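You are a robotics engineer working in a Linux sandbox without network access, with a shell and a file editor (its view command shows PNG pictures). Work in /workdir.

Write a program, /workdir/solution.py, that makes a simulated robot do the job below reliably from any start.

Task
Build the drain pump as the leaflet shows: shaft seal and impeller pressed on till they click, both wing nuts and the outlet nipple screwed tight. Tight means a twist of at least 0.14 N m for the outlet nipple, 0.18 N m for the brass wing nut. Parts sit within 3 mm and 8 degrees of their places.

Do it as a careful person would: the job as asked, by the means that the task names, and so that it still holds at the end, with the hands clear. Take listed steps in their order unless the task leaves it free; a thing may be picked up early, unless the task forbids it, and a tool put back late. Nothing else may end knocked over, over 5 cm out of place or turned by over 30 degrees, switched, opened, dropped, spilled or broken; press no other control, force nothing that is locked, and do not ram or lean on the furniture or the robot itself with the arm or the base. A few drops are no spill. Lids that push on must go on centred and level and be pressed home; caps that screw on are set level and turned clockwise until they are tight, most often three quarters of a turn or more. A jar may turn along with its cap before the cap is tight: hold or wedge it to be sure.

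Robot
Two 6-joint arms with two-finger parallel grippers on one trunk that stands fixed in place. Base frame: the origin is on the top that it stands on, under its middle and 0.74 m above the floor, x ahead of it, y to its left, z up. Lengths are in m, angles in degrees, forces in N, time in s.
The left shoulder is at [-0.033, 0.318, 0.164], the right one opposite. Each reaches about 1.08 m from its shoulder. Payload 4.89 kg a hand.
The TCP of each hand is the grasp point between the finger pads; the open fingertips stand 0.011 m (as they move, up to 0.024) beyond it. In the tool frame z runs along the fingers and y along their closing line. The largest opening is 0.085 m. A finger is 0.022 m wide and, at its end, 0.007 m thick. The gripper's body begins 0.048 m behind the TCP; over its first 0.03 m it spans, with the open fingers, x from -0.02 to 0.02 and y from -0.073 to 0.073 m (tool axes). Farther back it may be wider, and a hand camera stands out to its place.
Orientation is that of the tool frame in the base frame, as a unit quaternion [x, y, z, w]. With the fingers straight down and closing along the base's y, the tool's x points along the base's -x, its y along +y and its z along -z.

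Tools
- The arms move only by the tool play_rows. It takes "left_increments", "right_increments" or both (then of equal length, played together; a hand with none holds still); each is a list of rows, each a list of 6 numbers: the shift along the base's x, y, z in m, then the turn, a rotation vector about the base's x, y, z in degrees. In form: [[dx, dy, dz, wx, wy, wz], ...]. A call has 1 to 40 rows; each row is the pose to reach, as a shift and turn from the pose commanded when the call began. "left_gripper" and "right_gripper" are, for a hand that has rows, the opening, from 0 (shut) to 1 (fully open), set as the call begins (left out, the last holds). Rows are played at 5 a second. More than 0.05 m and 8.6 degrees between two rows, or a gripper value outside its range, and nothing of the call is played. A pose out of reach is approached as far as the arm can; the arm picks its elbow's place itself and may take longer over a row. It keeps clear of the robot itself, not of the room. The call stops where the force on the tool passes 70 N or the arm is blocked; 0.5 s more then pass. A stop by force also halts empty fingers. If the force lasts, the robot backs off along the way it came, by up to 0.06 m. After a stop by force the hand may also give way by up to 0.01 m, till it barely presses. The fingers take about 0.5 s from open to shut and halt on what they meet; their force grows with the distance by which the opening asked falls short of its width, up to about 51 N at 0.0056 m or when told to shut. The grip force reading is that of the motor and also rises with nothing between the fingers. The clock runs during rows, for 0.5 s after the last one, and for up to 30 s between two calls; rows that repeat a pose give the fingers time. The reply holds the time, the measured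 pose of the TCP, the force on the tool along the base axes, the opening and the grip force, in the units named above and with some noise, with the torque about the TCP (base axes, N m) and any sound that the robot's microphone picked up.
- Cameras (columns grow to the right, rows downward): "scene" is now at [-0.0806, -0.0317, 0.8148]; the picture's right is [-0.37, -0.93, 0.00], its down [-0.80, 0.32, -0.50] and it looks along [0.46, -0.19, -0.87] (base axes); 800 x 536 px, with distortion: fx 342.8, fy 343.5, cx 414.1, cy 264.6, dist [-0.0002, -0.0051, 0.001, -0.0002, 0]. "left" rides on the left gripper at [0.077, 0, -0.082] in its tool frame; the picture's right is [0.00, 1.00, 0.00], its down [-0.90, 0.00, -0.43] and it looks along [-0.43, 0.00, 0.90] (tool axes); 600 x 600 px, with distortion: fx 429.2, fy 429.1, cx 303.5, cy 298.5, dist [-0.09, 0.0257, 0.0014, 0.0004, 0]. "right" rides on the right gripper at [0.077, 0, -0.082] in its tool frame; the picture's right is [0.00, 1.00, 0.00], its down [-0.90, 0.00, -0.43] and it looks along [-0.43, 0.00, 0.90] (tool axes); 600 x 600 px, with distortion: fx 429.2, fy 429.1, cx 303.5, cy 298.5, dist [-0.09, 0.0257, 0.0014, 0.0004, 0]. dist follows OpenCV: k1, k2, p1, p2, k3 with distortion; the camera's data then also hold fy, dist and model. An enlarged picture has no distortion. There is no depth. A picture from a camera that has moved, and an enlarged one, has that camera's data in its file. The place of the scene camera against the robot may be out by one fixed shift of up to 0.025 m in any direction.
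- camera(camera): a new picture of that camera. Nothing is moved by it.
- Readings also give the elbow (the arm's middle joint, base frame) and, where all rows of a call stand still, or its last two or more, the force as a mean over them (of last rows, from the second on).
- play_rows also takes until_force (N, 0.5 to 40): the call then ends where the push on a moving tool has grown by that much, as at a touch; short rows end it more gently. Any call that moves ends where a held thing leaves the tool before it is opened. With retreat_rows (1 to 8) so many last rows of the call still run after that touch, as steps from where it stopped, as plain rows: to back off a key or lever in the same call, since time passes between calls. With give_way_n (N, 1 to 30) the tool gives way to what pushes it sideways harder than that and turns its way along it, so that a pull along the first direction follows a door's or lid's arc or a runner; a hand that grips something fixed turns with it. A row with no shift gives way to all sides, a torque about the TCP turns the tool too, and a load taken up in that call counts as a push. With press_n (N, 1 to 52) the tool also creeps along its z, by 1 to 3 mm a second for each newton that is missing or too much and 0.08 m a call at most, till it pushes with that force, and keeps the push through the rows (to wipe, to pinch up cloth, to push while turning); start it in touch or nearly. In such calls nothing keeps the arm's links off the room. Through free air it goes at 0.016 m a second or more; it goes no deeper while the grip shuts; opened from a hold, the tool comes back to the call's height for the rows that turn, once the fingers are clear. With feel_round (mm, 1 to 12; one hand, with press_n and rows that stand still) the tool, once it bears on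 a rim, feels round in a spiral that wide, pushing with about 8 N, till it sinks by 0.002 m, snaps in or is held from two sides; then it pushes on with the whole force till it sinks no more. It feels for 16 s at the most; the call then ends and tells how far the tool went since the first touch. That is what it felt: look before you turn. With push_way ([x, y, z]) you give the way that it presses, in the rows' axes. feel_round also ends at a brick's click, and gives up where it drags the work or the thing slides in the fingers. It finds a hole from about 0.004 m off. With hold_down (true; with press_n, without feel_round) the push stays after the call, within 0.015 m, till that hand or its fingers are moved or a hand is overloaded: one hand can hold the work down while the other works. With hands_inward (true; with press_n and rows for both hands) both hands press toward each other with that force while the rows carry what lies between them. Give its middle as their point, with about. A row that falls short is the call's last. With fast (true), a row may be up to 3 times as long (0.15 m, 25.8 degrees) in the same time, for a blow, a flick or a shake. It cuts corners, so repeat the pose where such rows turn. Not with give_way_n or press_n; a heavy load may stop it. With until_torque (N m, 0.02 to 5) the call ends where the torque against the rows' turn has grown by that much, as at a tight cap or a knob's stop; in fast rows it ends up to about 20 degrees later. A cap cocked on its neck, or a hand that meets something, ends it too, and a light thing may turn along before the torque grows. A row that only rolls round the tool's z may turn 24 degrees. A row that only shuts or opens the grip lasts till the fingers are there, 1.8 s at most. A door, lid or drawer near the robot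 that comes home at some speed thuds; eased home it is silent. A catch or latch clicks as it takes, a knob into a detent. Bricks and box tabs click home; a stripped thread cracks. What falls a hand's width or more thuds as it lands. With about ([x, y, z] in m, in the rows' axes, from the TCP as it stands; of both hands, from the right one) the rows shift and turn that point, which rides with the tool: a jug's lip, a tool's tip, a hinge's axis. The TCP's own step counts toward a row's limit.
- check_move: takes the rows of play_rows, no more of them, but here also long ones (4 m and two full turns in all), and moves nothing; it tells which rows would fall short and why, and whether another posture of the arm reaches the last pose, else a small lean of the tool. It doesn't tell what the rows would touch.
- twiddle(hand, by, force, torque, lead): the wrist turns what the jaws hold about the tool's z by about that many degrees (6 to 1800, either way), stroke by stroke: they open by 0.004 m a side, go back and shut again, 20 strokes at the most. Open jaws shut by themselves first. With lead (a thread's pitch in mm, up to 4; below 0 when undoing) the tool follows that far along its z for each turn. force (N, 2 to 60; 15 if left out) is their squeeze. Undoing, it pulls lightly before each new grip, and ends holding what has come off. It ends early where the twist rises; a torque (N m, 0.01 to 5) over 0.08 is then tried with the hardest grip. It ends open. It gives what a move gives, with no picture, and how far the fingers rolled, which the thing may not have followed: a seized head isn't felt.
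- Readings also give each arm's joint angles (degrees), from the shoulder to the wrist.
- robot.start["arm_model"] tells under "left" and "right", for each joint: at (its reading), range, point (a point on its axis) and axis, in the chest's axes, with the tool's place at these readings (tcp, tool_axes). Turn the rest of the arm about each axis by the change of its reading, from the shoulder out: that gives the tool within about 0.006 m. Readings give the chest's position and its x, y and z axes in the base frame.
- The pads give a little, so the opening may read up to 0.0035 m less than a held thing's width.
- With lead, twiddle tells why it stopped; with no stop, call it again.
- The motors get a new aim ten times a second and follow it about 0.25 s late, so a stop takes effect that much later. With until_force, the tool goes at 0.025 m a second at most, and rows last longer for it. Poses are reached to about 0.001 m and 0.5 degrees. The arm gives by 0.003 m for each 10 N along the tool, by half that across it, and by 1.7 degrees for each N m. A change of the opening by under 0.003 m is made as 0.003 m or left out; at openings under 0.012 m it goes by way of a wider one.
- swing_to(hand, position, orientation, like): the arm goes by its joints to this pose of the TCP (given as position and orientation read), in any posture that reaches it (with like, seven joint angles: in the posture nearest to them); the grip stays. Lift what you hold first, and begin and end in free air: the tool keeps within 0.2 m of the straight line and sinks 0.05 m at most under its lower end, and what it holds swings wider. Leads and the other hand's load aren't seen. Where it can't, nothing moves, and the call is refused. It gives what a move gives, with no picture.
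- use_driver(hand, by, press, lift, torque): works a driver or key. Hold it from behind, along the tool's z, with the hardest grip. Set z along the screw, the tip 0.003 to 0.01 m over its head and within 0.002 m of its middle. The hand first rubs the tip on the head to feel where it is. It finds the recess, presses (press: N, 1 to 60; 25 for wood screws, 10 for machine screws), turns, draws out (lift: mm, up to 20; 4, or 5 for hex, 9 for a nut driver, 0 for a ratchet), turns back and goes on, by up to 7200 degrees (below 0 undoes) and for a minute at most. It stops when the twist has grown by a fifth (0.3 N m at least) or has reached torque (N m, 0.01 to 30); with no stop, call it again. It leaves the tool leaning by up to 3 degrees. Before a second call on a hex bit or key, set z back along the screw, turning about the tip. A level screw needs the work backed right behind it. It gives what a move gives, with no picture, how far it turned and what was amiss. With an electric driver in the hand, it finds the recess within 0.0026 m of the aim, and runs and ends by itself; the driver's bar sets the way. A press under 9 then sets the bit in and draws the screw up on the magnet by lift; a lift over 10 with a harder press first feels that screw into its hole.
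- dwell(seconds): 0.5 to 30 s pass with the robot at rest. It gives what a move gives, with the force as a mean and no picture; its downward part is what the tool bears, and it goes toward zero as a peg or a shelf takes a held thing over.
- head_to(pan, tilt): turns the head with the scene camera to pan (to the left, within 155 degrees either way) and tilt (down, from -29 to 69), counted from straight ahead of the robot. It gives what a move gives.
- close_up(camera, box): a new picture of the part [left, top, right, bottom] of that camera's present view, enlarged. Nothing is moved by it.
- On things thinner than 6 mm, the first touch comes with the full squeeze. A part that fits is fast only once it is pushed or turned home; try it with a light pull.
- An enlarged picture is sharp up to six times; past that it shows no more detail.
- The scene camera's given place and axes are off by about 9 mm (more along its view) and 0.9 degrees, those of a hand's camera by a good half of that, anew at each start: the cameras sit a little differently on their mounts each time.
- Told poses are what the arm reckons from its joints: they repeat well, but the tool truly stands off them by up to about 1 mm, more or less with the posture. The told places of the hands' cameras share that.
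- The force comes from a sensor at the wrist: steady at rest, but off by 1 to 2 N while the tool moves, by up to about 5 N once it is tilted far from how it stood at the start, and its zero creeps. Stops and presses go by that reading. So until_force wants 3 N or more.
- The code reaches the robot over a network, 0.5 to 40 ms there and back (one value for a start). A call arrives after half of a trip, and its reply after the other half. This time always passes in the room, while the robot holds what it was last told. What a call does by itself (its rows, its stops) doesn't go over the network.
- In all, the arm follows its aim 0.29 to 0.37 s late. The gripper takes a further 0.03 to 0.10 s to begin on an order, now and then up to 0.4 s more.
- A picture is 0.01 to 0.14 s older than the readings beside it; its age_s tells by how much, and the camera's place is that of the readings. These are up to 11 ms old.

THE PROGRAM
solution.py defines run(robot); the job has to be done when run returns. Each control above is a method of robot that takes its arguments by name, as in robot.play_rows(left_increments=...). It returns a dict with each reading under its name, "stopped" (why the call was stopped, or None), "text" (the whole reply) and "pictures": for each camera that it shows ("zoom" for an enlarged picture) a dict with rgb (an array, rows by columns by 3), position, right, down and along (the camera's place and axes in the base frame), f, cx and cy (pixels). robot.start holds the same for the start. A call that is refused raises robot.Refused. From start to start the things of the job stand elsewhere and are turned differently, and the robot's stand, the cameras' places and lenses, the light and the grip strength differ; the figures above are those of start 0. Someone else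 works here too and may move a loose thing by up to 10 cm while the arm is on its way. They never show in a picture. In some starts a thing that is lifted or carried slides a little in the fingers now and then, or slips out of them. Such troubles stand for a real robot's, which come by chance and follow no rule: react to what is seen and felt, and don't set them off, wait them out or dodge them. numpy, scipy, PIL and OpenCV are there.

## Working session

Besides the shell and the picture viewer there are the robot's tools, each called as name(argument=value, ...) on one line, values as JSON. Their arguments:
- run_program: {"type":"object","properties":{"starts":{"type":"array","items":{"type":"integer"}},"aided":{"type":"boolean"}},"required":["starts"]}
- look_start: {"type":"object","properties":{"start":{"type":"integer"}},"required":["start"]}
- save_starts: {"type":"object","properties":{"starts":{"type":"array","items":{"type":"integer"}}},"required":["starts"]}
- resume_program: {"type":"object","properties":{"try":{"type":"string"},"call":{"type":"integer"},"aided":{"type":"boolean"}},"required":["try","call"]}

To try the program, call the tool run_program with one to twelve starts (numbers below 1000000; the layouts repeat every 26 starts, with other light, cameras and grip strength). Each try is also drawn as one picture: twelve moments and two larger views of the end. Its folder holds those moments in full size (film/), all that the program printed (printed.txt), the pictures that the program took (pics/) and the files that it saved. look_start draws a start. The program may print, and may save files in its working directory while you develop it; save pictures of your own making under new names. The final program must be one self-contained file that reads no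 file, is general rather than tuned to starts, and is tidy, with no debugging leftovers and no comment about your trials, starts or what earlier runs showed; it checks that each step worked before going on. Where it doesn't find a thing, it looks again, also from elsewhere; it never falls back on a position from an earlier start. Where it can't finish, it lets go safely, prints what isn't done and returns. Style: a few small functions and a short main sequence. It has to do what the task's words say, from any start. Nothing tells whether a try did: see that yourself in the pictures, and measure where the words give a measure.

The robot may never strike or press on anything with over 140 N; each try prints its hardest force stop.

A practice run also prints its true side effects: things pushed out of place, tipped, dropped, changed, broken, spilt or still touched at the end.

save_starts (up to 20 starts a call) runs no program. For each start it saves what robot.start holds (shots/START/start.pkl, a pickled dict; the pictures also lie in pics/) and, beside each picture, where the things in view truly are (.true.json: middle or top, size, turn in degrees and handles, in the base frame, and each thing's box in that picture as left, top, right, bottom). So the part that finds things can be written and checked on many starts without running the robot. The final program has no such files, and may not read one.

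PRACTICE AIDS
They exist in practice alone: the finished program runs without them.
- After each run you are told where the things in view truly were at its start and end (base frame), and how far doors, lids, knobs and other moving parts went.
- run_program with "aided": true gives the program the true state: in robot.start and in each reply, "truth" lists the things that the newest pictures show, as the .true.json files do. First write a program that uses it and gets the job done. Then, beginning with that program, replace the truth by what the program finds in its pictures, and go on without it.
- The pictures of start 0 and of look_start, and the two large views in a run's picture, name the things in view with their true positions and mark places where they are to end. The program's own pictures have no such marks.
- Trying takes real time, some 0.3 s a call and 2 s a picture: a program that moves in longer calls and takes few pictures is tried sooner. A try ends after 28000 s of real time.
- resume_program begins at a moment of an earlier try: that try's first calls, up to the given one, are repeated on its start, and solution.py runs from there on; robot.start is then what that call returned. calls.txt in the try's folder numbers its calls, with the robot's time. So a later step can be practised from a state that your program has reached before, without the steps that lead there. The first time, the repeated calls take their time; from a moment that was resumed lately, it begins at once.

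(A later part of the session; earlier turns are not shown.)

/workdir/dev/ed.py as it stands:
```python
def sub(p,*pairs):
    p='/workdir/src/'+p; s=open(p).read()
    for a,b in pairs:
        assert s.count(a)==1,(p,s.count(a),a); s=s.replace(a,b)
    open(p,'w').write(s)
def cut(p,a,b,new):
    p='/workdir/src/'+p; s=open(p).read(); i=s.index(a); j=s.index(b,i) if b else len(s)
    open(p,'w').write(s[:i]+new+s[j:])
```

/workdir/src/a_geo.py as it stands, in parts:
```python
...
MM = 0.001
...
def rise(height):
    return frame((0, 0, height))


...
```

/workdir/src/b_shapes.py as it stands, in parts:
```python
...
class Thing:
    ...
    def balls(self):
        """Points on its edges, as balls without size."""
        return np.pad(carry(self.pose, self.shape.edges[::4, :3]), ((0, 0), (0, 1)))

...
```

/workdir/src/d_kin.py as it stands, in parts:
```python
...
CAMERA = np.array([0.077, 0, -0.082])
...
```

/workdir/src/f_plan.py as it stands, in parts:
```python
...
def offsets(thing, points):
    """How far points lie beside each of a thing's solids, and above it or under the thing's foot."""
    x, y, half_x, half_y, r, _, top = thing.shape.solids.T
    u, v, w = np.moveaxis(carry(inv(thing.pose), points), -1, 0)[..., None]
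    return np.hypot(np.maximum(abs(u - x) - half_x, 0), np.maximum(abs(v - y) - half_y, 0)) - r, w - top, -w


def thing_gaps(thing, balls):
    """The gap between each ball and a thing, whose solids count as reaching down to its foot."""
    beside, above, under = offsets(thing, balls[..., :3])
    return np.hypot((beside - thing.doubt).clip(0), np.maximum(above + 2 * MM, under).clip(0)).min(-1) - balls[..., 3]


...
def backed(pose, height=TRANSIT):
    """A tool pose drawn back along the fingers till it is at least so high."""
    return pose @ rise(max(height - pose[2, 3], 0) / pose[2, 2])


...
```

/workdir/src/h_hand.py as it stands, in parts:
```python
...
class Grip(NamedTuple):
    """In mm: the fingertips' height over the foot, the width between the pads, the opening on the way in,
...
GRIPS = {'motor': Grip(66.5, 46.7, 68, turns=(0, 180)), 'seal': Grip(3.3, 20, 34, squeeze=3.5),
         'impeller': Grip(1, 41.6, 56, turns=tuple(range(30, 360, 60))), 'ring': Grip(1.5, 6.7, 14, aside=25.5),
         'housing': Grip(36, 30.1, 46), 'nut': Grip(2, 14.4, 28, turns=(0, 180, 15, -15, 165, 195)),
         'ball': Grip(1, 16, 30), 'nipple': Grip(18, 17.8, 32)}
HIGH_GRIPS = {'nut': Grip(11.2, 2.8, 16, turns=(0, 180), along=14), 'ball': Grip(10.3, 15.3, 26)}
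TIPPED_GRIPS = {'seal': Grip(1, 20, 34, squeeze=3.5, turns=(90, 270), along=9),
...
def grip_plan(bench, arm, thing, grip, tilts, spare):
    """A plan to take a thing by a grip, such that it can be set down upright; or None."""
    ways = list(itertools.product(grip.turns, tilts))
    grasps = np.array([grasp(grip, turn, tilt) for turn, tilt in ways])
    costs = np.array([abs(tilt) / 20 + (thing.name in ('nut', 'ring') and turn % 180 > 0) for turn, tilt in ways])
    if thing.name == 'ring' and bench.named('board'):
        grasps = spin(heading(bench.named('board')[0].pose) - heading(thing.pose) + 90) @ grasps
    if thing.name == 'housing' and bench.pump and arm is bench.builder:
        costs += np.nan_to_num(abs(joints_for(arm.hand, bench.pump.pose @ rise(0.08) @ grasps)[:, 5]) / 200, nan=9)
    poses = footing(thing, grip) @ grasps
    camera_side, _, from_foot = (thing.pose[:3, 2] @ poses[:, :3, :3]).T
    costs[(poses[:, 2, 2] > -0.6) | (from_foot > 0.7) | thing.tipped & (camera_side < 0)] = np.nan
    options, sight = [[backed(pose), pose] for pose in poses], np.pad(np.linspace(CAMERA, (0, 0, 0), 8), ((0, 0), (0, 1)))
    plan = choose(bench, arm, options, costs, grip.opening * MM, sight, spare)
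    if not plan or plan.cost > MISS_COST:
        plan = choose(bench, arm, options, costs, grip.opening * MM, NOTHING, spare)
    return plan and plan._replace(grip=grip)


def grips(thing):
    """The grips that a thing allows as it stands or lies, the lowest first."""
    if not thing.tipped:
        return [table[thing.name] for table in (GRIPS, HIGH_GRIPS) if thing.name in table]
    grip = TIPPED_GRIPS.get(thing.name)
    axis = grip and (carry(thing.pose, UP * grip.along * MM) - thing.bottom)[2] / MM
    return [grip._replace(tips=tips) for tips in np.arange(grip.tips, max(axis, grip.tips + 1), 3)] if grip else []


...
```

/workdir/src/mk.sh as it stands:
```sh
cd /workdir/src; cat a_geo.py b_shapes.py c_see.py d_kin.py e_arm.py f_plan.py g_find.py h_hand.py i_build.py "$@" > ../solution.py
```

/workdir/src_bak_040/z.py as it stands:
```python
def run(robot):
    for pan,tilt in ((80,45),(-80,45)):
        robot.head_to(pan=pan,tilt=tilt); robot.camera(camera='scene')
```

```bash
cd /workdir && (python3 dev/feas.py nut,plate,0 nut,near,0 seal,plate,0 ball,plate,0 & python3 dev/feas.py nut,near,1 nut,plate,1 nipple,plate,0 ball,near,0; wait) | sort; python3 - <<'E'
import sys; sys.path.insert(0,'dev')
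from ed import *
sub('f_plan.py',('''    """How far points lie beside each of a thing's solids, and above it or under the thing's foot."""
    x, y, half_x, half_y, r, _, top = thing.shape.solids.T''','''    """How far points lie beside, above and under each of a thing's solids."""
    x, y, half_x, half_y, r, bottom, top = thing.shape.solids.T'''),("- r, w - top, -w","- r, w - top, bottom - w"),
('''    """The gap between each ball and a thing, whose solids count as reaching down to its foot."""
    beside, above, under = offsets(thing, balls[..., :3])
''','''    """The gap between each ball and a thing; only balls as small as a fingertip get under its overhangs."""
    beside, above, under = offsets(thing, balls[..., :3])
    under *= balls[..., 3:] < 0.015
'''))
sub('h_hand.py',("""    options, sight = [[backed(pose), pose] for pose in poses], np.pad(np.linspace(CAMERA, (0, 0, 0), 8), ((0, 0), (0, 1)))
""","""    options = [[backed(pose), *(pose @ rise(-depth * MM) for depth in (60, 40, 20, 0))] for pose in poses]
    sight = np.pad(np.linspace(CAMERA, (0, 0, 0), 8), ((0, 0), (0, 1)))
"""),
("HIGH_GRIPS = {'nut': Grip(11.2, 2.8, 16, turns=(0, 180), along=14), 'ball': Grip(10.3, 15.3, 26)}",
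"""SPARE_GRIPS = {'nut': (Grip(11.2, 2.8, 14, turns=(0, 180), along=14), Grip(5, 32, 42, turns=(90, 270), along=12)),
               'ball': (Grip(1, 16, 23), Grip(10.3, 15.3, 26)), 'seal': (Grip(3.3, 20, 27, squeeze=3.5),)}"""),
("return [table[thing.name] for table in (GRIPS, HIGH_GRIPS) if thing.name in table]","return [GRIPS[thing.name], *SPARE_GRIPS.get(thing.name, ())]"),
("as it stands or lies, the lowest first","as it stands or lies, the best first"))
E
echo; (python3 dev/feas.py nut,plate,0 nut,near,0 seal,plate,0 ball,plate,0 & python3 dev/feas.py nut,near,1 nut,plate,1 nipple,plate,0 ball,near,0; wait) | sort
```

```text
ball,near,0 -Sr-rrrSSrrrlSSrrSSr 9s
ball,plate,0 ---rllSrS-r--rrr--l- 20s
nipple,plate,0 lrr-rlrlrrlrr-r--l-S 10s
nut,near,0 -rrS--Srrr-SSlrSr-r- 5s
nut,near,1 ---rrrlr-rrr-r--r-lr 8s
nut,plate,0 ---r--r-r---r---r--- 7s
nut,plate,1 -----------------l-r 5s
seal,plate,0 l-rl-r--r--rrr-----r 11s

ball,near,0 rlSSSrrrrrSrrr--rrSr 28s
ball,plate,0 rrl-rr--rrr--l-rl-r- 61s
nipple,plate,0 rlrrrr-l-r-lSr--rlrr 22s
nut,near,0 SlSrrSSrrrlrlrSSlrrr 6s
nut,near,1 ---rrrlr---rr-l--r-l 9s
nut,plate,0 ---r--l-r--rr--r--rr 15s
nut,plate,1 -l------------r---l- 8s
seal,plate,0 llll-rrrr-lrrrrr--r- 30s
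```

```bash
cd /workdir && ls && cat src/mk.sh && cat dev/stage.py && cat src/z.py | head -30 && wc -l src/*.py
```

```text
dev
fake
layouts.py
mont.py
pics
runs
shots
solution.py
src
src_bak_030
src_bak_035
src_bak_036
src_bak_040
start0
tools_show.py
v
cd /workdir/src; cat a_geo.py b_shapes.py c_see.py d_kin.py e_arm.py f_plan.py g_find.py h_hand.py i_build.py "$@" > ../solution.py

def _target(bench,where):
    if where[0]=='board': return bench.named('board')[0].pose@frame(np.array(where[1:4])*MM,(0,0,where[4]))
    if where[0]=='pump': return bench.pump.pose@frame(np.array(where[1:4])*MM,(0,0,where[4]))
    return free_spots(bench,bench.builder.held)[where[1]]@frame((0,0,where[3]*MM),(0,0,where[4]))
def _drop(bench,name,where,tilt):
    arm=bench.builder
    if not arm.holding: fetch(bench,name)
    t=_target(bench,where); poses=[t@spin(k)@frame(turn=(tilt*(name=='nut'),tilt*(name!='nut'),0))@inv(arm.hold) for k in ((0,180) if name=='nut' and where[0]!='table' else range(0,360,30))]
    plan=choose(bench,arm,[[backed(p),p] for p in poses],0,arm.opening,arm.load,[x for x in bench.things if x.name in('board','motor')])
    if not plan: print('NO DROP PLAN'); return False
    go(bench,plan,plan.poses[-1]); print('DROP at',P(arm.held.pose))
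    with contextlib.suppress(Trouble): arm.grip(arm.opening)
    return True
def _again(bench,name):
    free_hands(bench); fetch(bench,name)
def _stage(bench):
    dead=set()
    for name,where,tilt in SCENES:
        if name in dead: continue
        print('SCENE',name,where,tilt,'call',bench.robot.n,'t=%.0f'%bench.robot.t)
        if bench.builder.held and bench.builder.held.name!=name: free_hands(bench)
        try:
            if not _drop(bench,name,where,tilt): _S.setdefault('troubles',[]).append(name+' nodrop'); continue
        except Trouble as e: print('TROUBLE staging',e)
        for k in range(9):
            try: _again(bench,name); print('RECOVERED',name,'t=%.0f'%bench.robot.t); _S.setdefault('troubles',[]).append('%s ok%d'%(name,k)); break
            except Trouble as e:
                print('TROUBLE',e,[f.name for f in traceback.extract_tb(e.__traceback__)][1:])
                if 'found no' in str(e): k=3; dead.add(name); bench.loose[name]=len(bench.named(name)); _S.setdefault('troubles',[]).append(name+' UNFOUND'); break
        else: dead.add(name); _S.setdefault('troubles',[]).append(name+' FAILED')
        if name=='nut' and name in dead: dead.discard(name); bench.things[:]=[t for t in bench.things if t.name!='nut']; dead.add(name)
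survey.__defaults__=(8,)
STEPS=STEPS[:RESUME[1]]+(('stage',_stage),)
def run(robot):
    arm=Arm(robot,'right'); p=carry(arm.pose,np.array([0,0,.018]))
    arm.lift(.0015)
    for w in (38,33,29,25,20,14,8):
        arm.play(np.zeros((3,6)),w*MM); print(w,round(arm.width*1e3,1),arm.reading('grip_force'),arm.reading('wrist_force'),arm.reply['stopped'])
        cv2.imwrite('g%02d.jpg'%(50-w),arm.zoom(p,.03)['rgb'][...,::-1])
    93 src/a_geo.py
   225 src/b_shapes.py
   253 src/c_see.py
    79 src/d_kin.py
    99 src/e_arm.py
   302 src/f_plan.py
   175 src/g_find.py
   429 src/h_hand.py
   391 src/i_build.py
    22 src/x_dbg.py
    79 src/x_exp.py
   105 src/y.py
     6 src/z.py
  2258 total
```

```bash
cd /workdir && cat src/h_hand.py
```

```text
# ---------------------------------------------------------------- measuring from close by

def fitted(views, thing, reach, turns, freedom=STANDING, schedules=(FINE,)):
    """A twin of a thing, fitted to the views within reach of its supposed place and scored by the share that matches."""
    slid, trials = thing.at(thing.pose), []
    slide(views[-1], slid, reach, turns)
    for start, reaches in itertools.product((thing, slid), schedules):
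        trials.append(start.at(start.pose))
        trials[-1].score = fit(views, trials[-1], reaches, freedom)
    return max(trials, key=lambda trial: trial.score)


def accept(thing, twin, needs=0.42):
    if twin.score > needs:
        thing.pose, thing.doubt = twin.pose, CLOSE_DOUBT
    return twin.score > needs


def track(views, thing, reach, turns=(0,), freedom=STANDING):
    """Measures a thing that lies within reach of its supposed place; tells whether it is there."""
    return accept(thing, fitted(views, thing, reach, turns, freedom))


def sighted_at(view, thing, pose, height):
    """A twin of a thing at a pose, moved along the line of sight till its foot is at a height."""
    ray = view.camera[:3, 3] - thing.middle
    return thing.at(frame(ray / ray[2] * (height - pose[2, 3])) @ pose)


def standing(views, thing, height, reach, turns):
    """A twin of a thing, fitted as standing at a height, or on the low thing that it would then be buried in."""
    trial = fitted(views, sighted_at(views[-1], thing, upright(thing.pose), height), reach, turns)
    measured = [other for other in views[-1].screens if other.doubt <= CLOSE_DOUBT]
    top = surface(measured, trial.pose[:3, 3] + 0.007 * UP)
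    return fitted(views, sighted_at(views[-1], trial, trial.pose, top), 0.003, (0,)) if top > height + 2 * MM else trial


def bedded(view, thing):
    """A twin of a thing, moved along the line of sight onto what lies close under it."""
    gap = thing.bottom[2] - surface(view.screens, np.r_[thing.middle[:2], thing.bottom[2] + 3 * MM])
    doubt = max(0.03 * norm(view.camera[:3, 3] - thing.middle), 7 * MM)
    return sighted_at(view, thing, thing.pose, thing.pose[2, 3] - gap * (-doubt < gap < 3 * MM))


def locate(views, thing, reach, turns=(0,), needs=0.42):
    """Like track, for a loose thing: if it matches badly as standing, it may be raised, lean or lie."""
    view = views[-1]
    heights = {0, thing.kind.floor, round(max(thing.bottom[2], 0), 3)}
    trials = [(0, standing(views, thing, height, reach, turns)) for height in heights]
    if max(trial.score for _, trial in trials) < 0.68 and thing.name != 'motor':
        guesses = [sighted_at(view, thing, upright(thing.pose), height * MM) for height in (0, 7, 13, 19)]
        count, schedules = len(view.outline(thing)[0]) + 1, (FINE, (3, 2) + FINE, (5, 4, 3, 2, 2) + FINE)
        for guess, freedom, handicap in [(thing, LEANING, 0.12), *((guess, RAISED, 0.08) for guess in guesses),
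                                         *((guess, LEANING, 0.16) for guess in guesses)]:
            trial = bedded(view, fitted(views, guess, reach, (0,) if guess.tipped else turns, freedom, schedules))
            trial.score *= min(len(view.outline(trial)[0]) / count, 1)
            if -MM < trial.bottom[2] < max(heights) + 0.025 and tinted(view, trial):
                trials.append((handicap, trial))
    return accept(thing, max(trials, key=lambda pair: pair[1].score - pair[0])[1], needs)


def align(views, thing):
    """Finds the views' mount, and the place of the thing that they show; gives the share of edges that then match."""
    points, start, seen = thing.shape.edges[::8, :3], thing.pose, []
    for view in views:
        trial = thing.at(start)
        matches(view, trial, 0.03, (-4, 0, 4))
        seen.append(view.project(carry(trial.pose, points)))

    def misses(x):
        views[0].mount[:], thing.pose = x[:6] * (MM, MM, MM, 0.1, 0.1, 0.1), displaced(start, np.r_[x[6:8] * MM, 0, 0, 0, x[8]])
        return np.r_[np.ravel([view.project(carry(thing.pose, points)) for view in views] - np.array(seen)) / 20, x[:6] / 6]

    misses(least_squares(misses, np.zeros(9)).x)
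    return fit(views, thing, (4, 3, 2, 1.5, 1, 1, 0.7, 0.5, 0.5), STANDING, (0.01, 0.01, 0.01, 1, 1, 1))


def viewpoints(bench, arm, thing):
    """Plans, one at a time, to see a thing from four sides."""
    poses = []
    for distance in (0.26, 0.2, 0.26, 0.2):
        plan = viewpoint(bench, arm, thing, distance, poses) or viewpoint(bench, arm, thing, 0.32, poses)
        if plan:
            poses.append(plan.poses[-1])
            yield plan


def calibrate(bench, arm):
    """Finds how a hand's camera sits on its mount, by looking at one thing from several sides."""
    for thing in (thing for name in ('motor', 'housing', 'board', 'impeller', 'nipple') for thing in bench.named(name)):
        if len(list(viewpoints(bench, arm, thing))) < 3:
            continue
        views, trial = [], thing.at(thing.pose)
        for plan in viewpoints(bench, arm, thing):
            go(bench, plan, plan.poses[-1], OPEN)
            views.append(bench.look_at(arm, thing, 0.025))
        arm.calibrated = len(views) > 2 and align(views, trial) > 0.55
        if arm.calibrated:
            thing.pose, thing.doubt = trial.pose, CLOSE_DOUBT
            return
        arm.mount[:] = 0
    raise Trouble(f'the {arm.hand} camera could not be set right')


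def measure_hold(bench, arm):
    """Measures how the held thing sits in the fingers, where it may have slid or turned; tells whether it is seen."""
    thing, trials = arm.held, []
    views = [bench.look(arm, thing.middle, thing.shape.radius + 0.008)]
    swings = [(0, 0)] + [pair for angle in (7, -7, 14, -14, 21, -21) for pair in ((0, angle), (angle, 0))]
    pads = rise(fingertips(arm.width) - 6 * MM)
    for (tilt, turn), drop in itertools.product(swings, (0, 3, -3, 7, 11)):
        trial = thing.at(rise(-drop * MM) @ arm.pose @ pads @ frame(turn=(0, tilt, 0)) @ inv(pads) @ arm.hold @ spin(turn))
        trial.score = fit(views, trial, (3,) * bool(trials) + FINE, (0.0015, 0.0007, 0.003, 2, 5, 4), axes=arm.pose[:3, :3])
        trials.append(trial)
        if trial.score > 0.72:
            break
    best = max(trials, key=lambda trial: trial.score)
    if best.score > 0.5 and lean(best.pose) < 1.5:
        best.pose = upright(best.pose)
        fit(views, best, FINE[-3:], (0.001, 0.001, 0.001, 0, 0, 2))
    if best.score > 0.5:
        thing.pose, arm.hold = best.pose, inv(arm.pose) @ best.pose
    return best.score > 0.5


def check_hold(bench, arm, closely=False):
    """Makes sure that the held thing is still there; the limp ring is only felt, the others are measured too."""
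    if not arm.holding:
        raise Trouble(f'the {arm.held.name} slipped from the fingers')
    if arm.held.name != 'ring' and not (measure_hold(bench, arm) and lean(DOWN @ arm.hold) < 8) and closely:
        raise Trouble(f'the {arm.held.name} sits askew in the fingers')


# ---------------------------------------------------------------- picking up and setting down

class Grip(NamedTuple):
    """In mm: the fingertips' height over the foot, the width between the pads, the opening on the way in,
    how much less than the width is asked, and how far the TCP is from the axis. turns: where the pads may lie.
    along: for a grip that doesn't follow the part's lean, the place on the part's axis where it is taken."""
    tips: float
    width: float
    opening: float
    squeeze: float = 99
    aside: float = 0
    turns: tuple = tuple(range(0, 360, 15))
    along: float = 0


GRIPS = {'motor': Grip(66.5, 46.7, 68, turns=(0, 180)), 'seal': Grip(3.3, 20, 34, squeeze=3.5),
         'impeller': Grip(1, 41.6, 56, turns=tuple(range(30, 360, 60))), 'ring': Grip(1.5, 6.7, 14, aside=25.5),
         'housing': Grip(36, 30.1, 46), 'nut': Grip(2, 14.4, 28, turns=(0, 180, 15, -15, 165, 195)),
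         'ball': Grip(1, 16, 30), 'nipple': Grip(18, 17.8, 32)}
SPARE_GRIPS = {'nut': (Grip(11.2, 2.8, 14, turns=(0, 180), along=14), Grip(5, 32, 42, turns=(90, 270), along=12)),
               'ball': (Grip(1, 16, 23), Grip(10.3, 15.3, 26)), 'seal': (Grip(3.3, 20, 27, squeeze=3.5),)}
TIPPED_GRIPS = {'seal': Grip(1, 20, 34, squeeze=3.5, turns=(90, 270), along=9),
                'nut': Grip(1.2, 31, 46, turns=(90, 270), along=13), 'nipple': Grip(9, 33.8, 48, turns=(90, 270), along=8)}
UPRIGHT, TILTS, STEEPEST = (0,), (0, 12, -12, 24, -24, 35, -35, 45, -45), 65


def grasp(grip, turn=0, tilt=0):
    """The tool's pose on a part; tilted, it leans about the closing line with its lower corner kept at height."""
    return (spin(turn) @ frame((0, grip.aside * MM, (grip.tips + 6 * abs(np.sin(np.radians(tilt)))) * MM)) @ DOWN
            @ frame(turn=(0, tilt, 0)) @ frame((5 * MM * np.sign(tilt), 0, -fingertips(grip.width * MM))))


def footing(thing, grip):
    """The pose that a grip is taken on: the thing's own, or an upright one under a place on its axis."""
    x, y, _ = carry(thing.pose, UP * grip.along * MM)
    return frame((x, y, thing.bottom[2]), (0, 0, heading(thing.pose))) if grip.along else thing.pose


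def grip_plan(bench, arm, thing, grip, tilts, spare):
    """A plan to take a thing by a grip, such that it can be set down upright; or None."""
    ways = list(itertools.product(grip.turns, tilts))
    grasps = np.array([grasp(grip, turn, tilt) for turn, tilt in ways])
    costs = np.array([abs(tilt) / 20 + (thing.name in ('nut', 'ring') and turn % 180 > 0) for turn, tilt in ways])
    if thing.name == 'ring' and bench.named('board'):
        grasps = spin(heading(bench.named('board')[0].pose) - heading(thing.pose) + 90) @ grasps
    if thing.name == 'housing' and bench.pump and arm is bench.builder:
        costs += np.nan_to_num(abs(joints_for(arm.hand, bench.pump.pose @ rise(0.08) @ grasps)[:, 5]) / 200, nan=9)
    poses = footing(thing, grip) @ grasps
    camera_side, _, from_foot = (thing.pose[:3, 2] @ poses[:, :3, :3]).T
    costs[(poses[:, 2, 2] > -0.6) | (from_foot > 0.7) | thing.tipped & (camera_side < 0)] = np.nan
    options = [[backed(pose), *(pose @ rise(-depth * MM) for depth in (60, 40, 20, 0))] for pose in poses]
    sight = np.pad(np.linspace(CAMERA, (0, 0, 0), 8), ((0, 0), (0, 1)))
    plan = choose(bench, arm, options, costs, grip.opening * MM, sight, spare)
    if not plan or plan.cost > MISS_COST:
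        plan = choose(bench, arm, options, costs, grip.opening * MM, NOTHING, spare)
    return plan and plan._replace(grip=grip)


def grips(thing):
    """The grips that a thing allows as it stands or lies, the best first."""
    if not thing.tipped:
        return [GRIPS[thing.name], *SPARE_GRIPS.get(thing.name, ())]
    grip = TIPPED_GRIPS.get(thing.name)
    axis = grip and (carry(thing.pose, UP * grip.along * MM) - thing.bottom)[2] / MM
    return [grip._replace(tips=tips) for tips in np.arange(grip.tips, max(axis, grip.tips + 1), 3)] if grip else []


def grasp_plan(bench, arm, thing, tilts, roughly=False):
    """A plan to grasp a thing: upright by its usual grip, else by any that it allows; or None.

    Roughly, the small things round it are left out till they are seen from close by."""
    spare = [other for other in bench.things if other is thing or (thing.name, other.name) == ('ring', 'board')
             or roughly and other.doubt > CLOSE_DOUBT and other.name != 'leaflet']
    plans = (grip_plan(bench, arm, thing, grip, tilts, spare) for grip in grips(thing)
             if grip is GRIPS[thing.name] or tilts != UPRIGHT)
    return next(filter(None, plans), None)


def inspect(bench, arm, thing):
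    """Measures a thing that a hand's camera is near; gives the view of it, or forgets it if it is not there."""
    view = bench.look_at(arm, thing, 0.025)
    if not locate([view], thing, 0.022, range(0, thing.kind.period or 1, 5), needs=0.52):
        bench.mistaken.append(thing.at(thing.pose))
        lose(bench, thing)
        raise Trouble(f'the {thing.name} was not where it had been seen')
    return view


def look_over(bench, plan, thing):
    """Hovers over a thing and measures it and its neighbours; gives the view of it."""
    go(bench, plan, plan.poses[-1] @ rise(-0.09), plan.grip.opening * MM)
    wide = bench.look(plan.arm)
    for other in bench.things:
        if other.doubt > CLOSE_DOUBT and other.name not in ('leaflet', thing.name) and apart(other.pose, thing.pose) < 0.15:
            track([wide], other, 0.015, (-5, 0, 5))
    return inspect(bench, plan.arm, thing)


def reach_round(arm, thing, goal):
    """Lowers the open fingers round a thing, feeling for anything in their way."""
    last = np.r_[3 * MM * goal[:3, 2], 0, 0, 0]
    if arm.line(goal @ rise(-3 * MM), 0.005, until_force=8) or arm.shift(last):
        arm.missed.append(goal)
        raise Trouble(f'the fingers met something at the {thing.name}')
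    arm.expect(goal)


def reach_deeper(arm):
    """Draws the finger inside the ring off the rail that it lies on, and goes down as far as there is room; gives how far."""
    arm.shift(np.r_[-5 * MM * arm.pose[:3, 1], 0, 0, 0])
    height = arm.pose[2, 3]
    arm.lift(-7 * MM, 0.0025, until_force=4)
    return height - arm.pose[2, 3]


def close_on(arm, thing, grip):
    """Shuts the fingers on a thing; slowly on a lying one, which may roll in them to its usual width."""
    for width in np.arange(grip.width - 2, max(grip.width - grip.squeeze, 13), -4) if thing.tipped else ():
        arm.grip(width * MM)
    arm.grip((grip.width - grip.squeeze) * MM)
    if not min(grip.width, GRIPS[thing.name].width) - 3.5 < arm.width / MM < grip.width + 3.5:
        arm.grip(grip.opening * MM)
        raise Trouble(f'the fingers missed the {thing.name}')


def take(bench, plan, thing, tilts):
    """Picks a thing up after a look from above and one from just over it."""
    arm, views = plan.arm, [look_over(bench, plan, thing)]
    plan = grasp_plan(bench, arm, thing, tilts)
    if not plan:
        raise Trouble(f'there is no room for the fingers round the {thing.name}')
    grip, height = plan.grip, 2 * thing.shape.radius if thing.tipped else thing.shape.height
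    on_thing = inv(footing(thing, grip)) @ plan.poses[-1]
    over = (height + (9 - grip.tips) * MM) / -on_thing[2, 2]
    go(bench, plan, plan.poses[-1] @ rise(-over), grip.opening * MM)
    views.append(bench.look_at(arm, thing, 0.01))
    if not locate(views, thing, 0.004):
        raise Trouble(f'the {thing.name} was not under the hand')
    reach_round(arm, thing, footing(thing, grip) @ on_thing)
    if thing.name == 'ring':
        on_thing = rise(-reach_deeper(arm)) @ on_thing
    if thing.tipped:
        on_thing = inv(thing.pose) @ arm.pose
    close_on(arm, thing, grip)
    bench.things.remove(thing)
    bench.loose[thing.name] -= 1
    arm.held, arm.hold, arm.opening = thing, inv(on_thing), grip.opening * MM
    arm.line(arm.pose @ rise(-0.025), 0.01)
    check_hold(bench, arm)


def release(arm):
    """Opens the fingers and draws them back; gives the thing that they held."""
    thing, arm.held = arm.held, None
    arm.grip(arm.opening)
    arm.line(arm.pose @ rise(-0.05), 0.012)
    return thing


def lower(arm, height, force=5):
    """Lowers the held thing till it bears on something, to 3 mm under a height at most."""
    return arm.lift(height - 3 * MM - arm.held.pose[2, 3], 0.0025, until_force=force)


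def free_spots(bench, thing):
    """Poses on the table where a thing has room, first those that are roomy, near and handy for the builder."""
    others = [other for other in bench.things if other is not thing]
    turns = (0, 45, -45, 90) if thing.name == 'motor' else (0,)
    spots = np.array([frame(place) @ spin(heading(thing.pose) + turn) for place in bench.ground for turn in turns])
    edges = np.vstack([np.zeros(3), thing.shape.edges[::6, :3]]) * (1, 1, 0)
    balls = np.pad(edges @ spots[:, :3, :3].transpose(0, 2, 1) + spots[:, None, :3, 3], ((0, 0), (0, 0), (0, 1)))
    room = np.min([ball_gaps(balls, np.c_[FEET, (0, 0, 0), (0.12, 0.11, 0.11)])]
                  + [thing_gaps(other, balls) - 0.03 * (other is bench.pump) for other in others], axis=(0, 2))
    reach = norm(spots[:, :2, 3] - SHOULDER['right'][:2], axis=1)
    costs = (60 * np.maximum(abs(reach - 0.46) - 0.17, 0) + 40 * np.maximum(0.06 - room, 0)
             + 2 * norm(spots[:, :3, 3] - thing.pose[:3, 3], axis=1) + np.tile(np.abs(turns), len(bench.ground)) / 200)
    return spots[room > 0.008][np.argsort(costs[room > 0.008])]


def eased(hold):
    """The hold that a thing is set down by. One taken lying is let go while it still leans, and rocks onto its foot;
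    one taken on its head is first laid on its side."""
    axis, left = np.cross(UP, -hold[2, :3]), lean(DOWN @ hold) - STEEPEST
    return hold @ frame(turn=axis / norm(axis) * (left if left < 50 else 90)) @ rise(-5 * MM) if left > 0 else hold


def landings(bench, arm, thing, hold, opening):
    """Plans to set a thing down on the free spots that an arm reaches, the best first."""
    turns = np.array([spin(turn) for turn in range(0, 360, 180 if thing.name == 'motor' else 30)]) @ inv(eased(hold))
    for spot in free_spots(bench, thing):
        if np.isfinite(joints_for(arm.hand, spot @ turns)).any():
            options = [[backed(pose), pose] for pose in rise(0.007) @ spot @ turns]
            plan = choose(bench.supposing(thing), arm, options, 0, opening, thing.at(hold).balls)
            if plan:
                yield plan


def suits(bench, thing):
    """Whether the builder can work on a thing where it stands: grasp a part upright, turn its hand over the motor."""
    if thing.name != 'motor':
        plan = grasp_plan(bench, bench.builder, thing, UPRIGHT, roughly=True)
        return plan is not None and plan.cost < 2 * MISS_COST
    pump = thing.at(thing.pose)
    pump.shape = FINISHED
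    places = [thing.pose @ frame((x * MM, y * MM, 0.15)) for x, y in ((0, 0), (-STUD, 0), (STUD, 0), (0, OUTLET))]
    poses = np.array([place @ spin(turn) @ DOWN for place in places for turn in range(0, 360, 30)])
    rolls = joints_for('right', poses)[:, 5]
    return (norm(thing.pose[:2, 3] - SHOULDER['right'][:2]) > 0.255 and np.isnan(rolls).sum() <= len(places)
            and all(choose(bench.supposing(thing, stage), bench.builder, [poses[np.isfinite(rolls)]], 0, 0.04, spare=[stage])
                    for stage in (pump, thing)))


def landing(bench, arm, thing, hold, opening):
    """The best plan to set a thing down, and whether the builder can then work on it."""
    first = None
    for plan in itertools.islice(landings(bench, arm, thing, hold, opening), 12):
        moved, first = thing.at(on_table(plan.poses[-1] @ hold)), first or plan
        if suits(bench.supposing(thing, moved), moved):
            return plan, True
    return first, False


def set_down(bench, arm):
    """Sets what a hand holds on a free spot of the table."""
    plan, _ = landing(bench, arm, arm.held, arm.hold, arm.opening)
    if not plan:
        raise Trouble(f'there is no free spot for the {arm.held.name}')
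    spot = on_table(plan.poses[-1] @ eased(arm.hold))
    go(bench, plan, rise(0.02) @ plan.poses[-1])
    check_hold(bench, arm)
    arm.line(rise(0.012) @ spot @ inv(eased(arm.hold)))
    lower(arm, -4 * MM)
    thing = release(arm)
    thing.pose = rise(-thing.bottom[2]) @ thing.pose if lean(thing.pose) > 60 else on_table(thing.pose)
    bench.things.append(thing)
    bench.loose[thing.name] += 1


def mover(bench, thing, tilts):
    """A plan to grasp a thing for the hand that can then set it down best; or None."""
    choices = []
    for arm in (bench.builder, bench.helper):
        plan = grasp_plan(bench, arm, thing, tilts, roughly=True)
        if not plan:
            continue
        end, good = landing(bench, arm, thing, inv(plan.poses[-1]) @ thing.pose, plan.grip.opening * MM)
        if end:
            choices.append((plan.cost + (arm is bench.helper) + 4 * (not good), plan))
    return min(choices, key=lambda choice: choice[0])[1] if choices else None


def relocate(bench, thing):
    """Carries a thing to where the builder can work on it, or else nearer to there."""
    tilts = TILTS[:3] if thing.name == 'motor' else TILTS
    for bench.margin in (ROOMY, TIGHT):
        plan = mover(bench, thing, tilts)
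        if plan and plan.cost > MISS_COST and bench.margin == ROOMY:
            continue
        if plan and plan.arm.calibrated:
            take(bench, plan, thing, tilts)
            return set_down(bench, plan.arm)
        if plan:
            bench.margin = ROOMY
            return calibrate(bench, plan.arm)
    arm = thing.doubt > CLOSE_DOUBT and look_from(bench, thing, (0.22, 0.3))
    if not arm:
        lose(bench, thing)
        raise Trouble(f'neither hand can move the {thing.name}')
    inspect(bench, arm, thing)


def make_handy(bench, name):
    """Gives a thing of this name, standing where the builder can work on it."""
    for _ in range(6):
        bench.margin = ROOMY
        survey(bench, [name])
        things = sorted(bench.named(name), key=lambda thing: apart(thing.pose, bench.builder.pose))
        if not things:
            bench.mistaken.clear()
            raise Trouble(f'found no {name}')
        handy = next((thing for thing in things if suits(bench, thing)), None)
        if not handy:
            relocate(bench, things[0])
        elif bench.builder.calibrated:
            return handy
        else:
            calibrate(bench, bench.builder)
    raise Trouble(f'the {name} could not be brought within reach')


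def fetch(bench, name):
    """Gets a part upright into the builder's hand."""
    part = make_handy(bench, name)
    take(bench, grasp_plan(bench, bench.builder, part, UPRIGHT, roughly=True), part, UPRIGHT)
```

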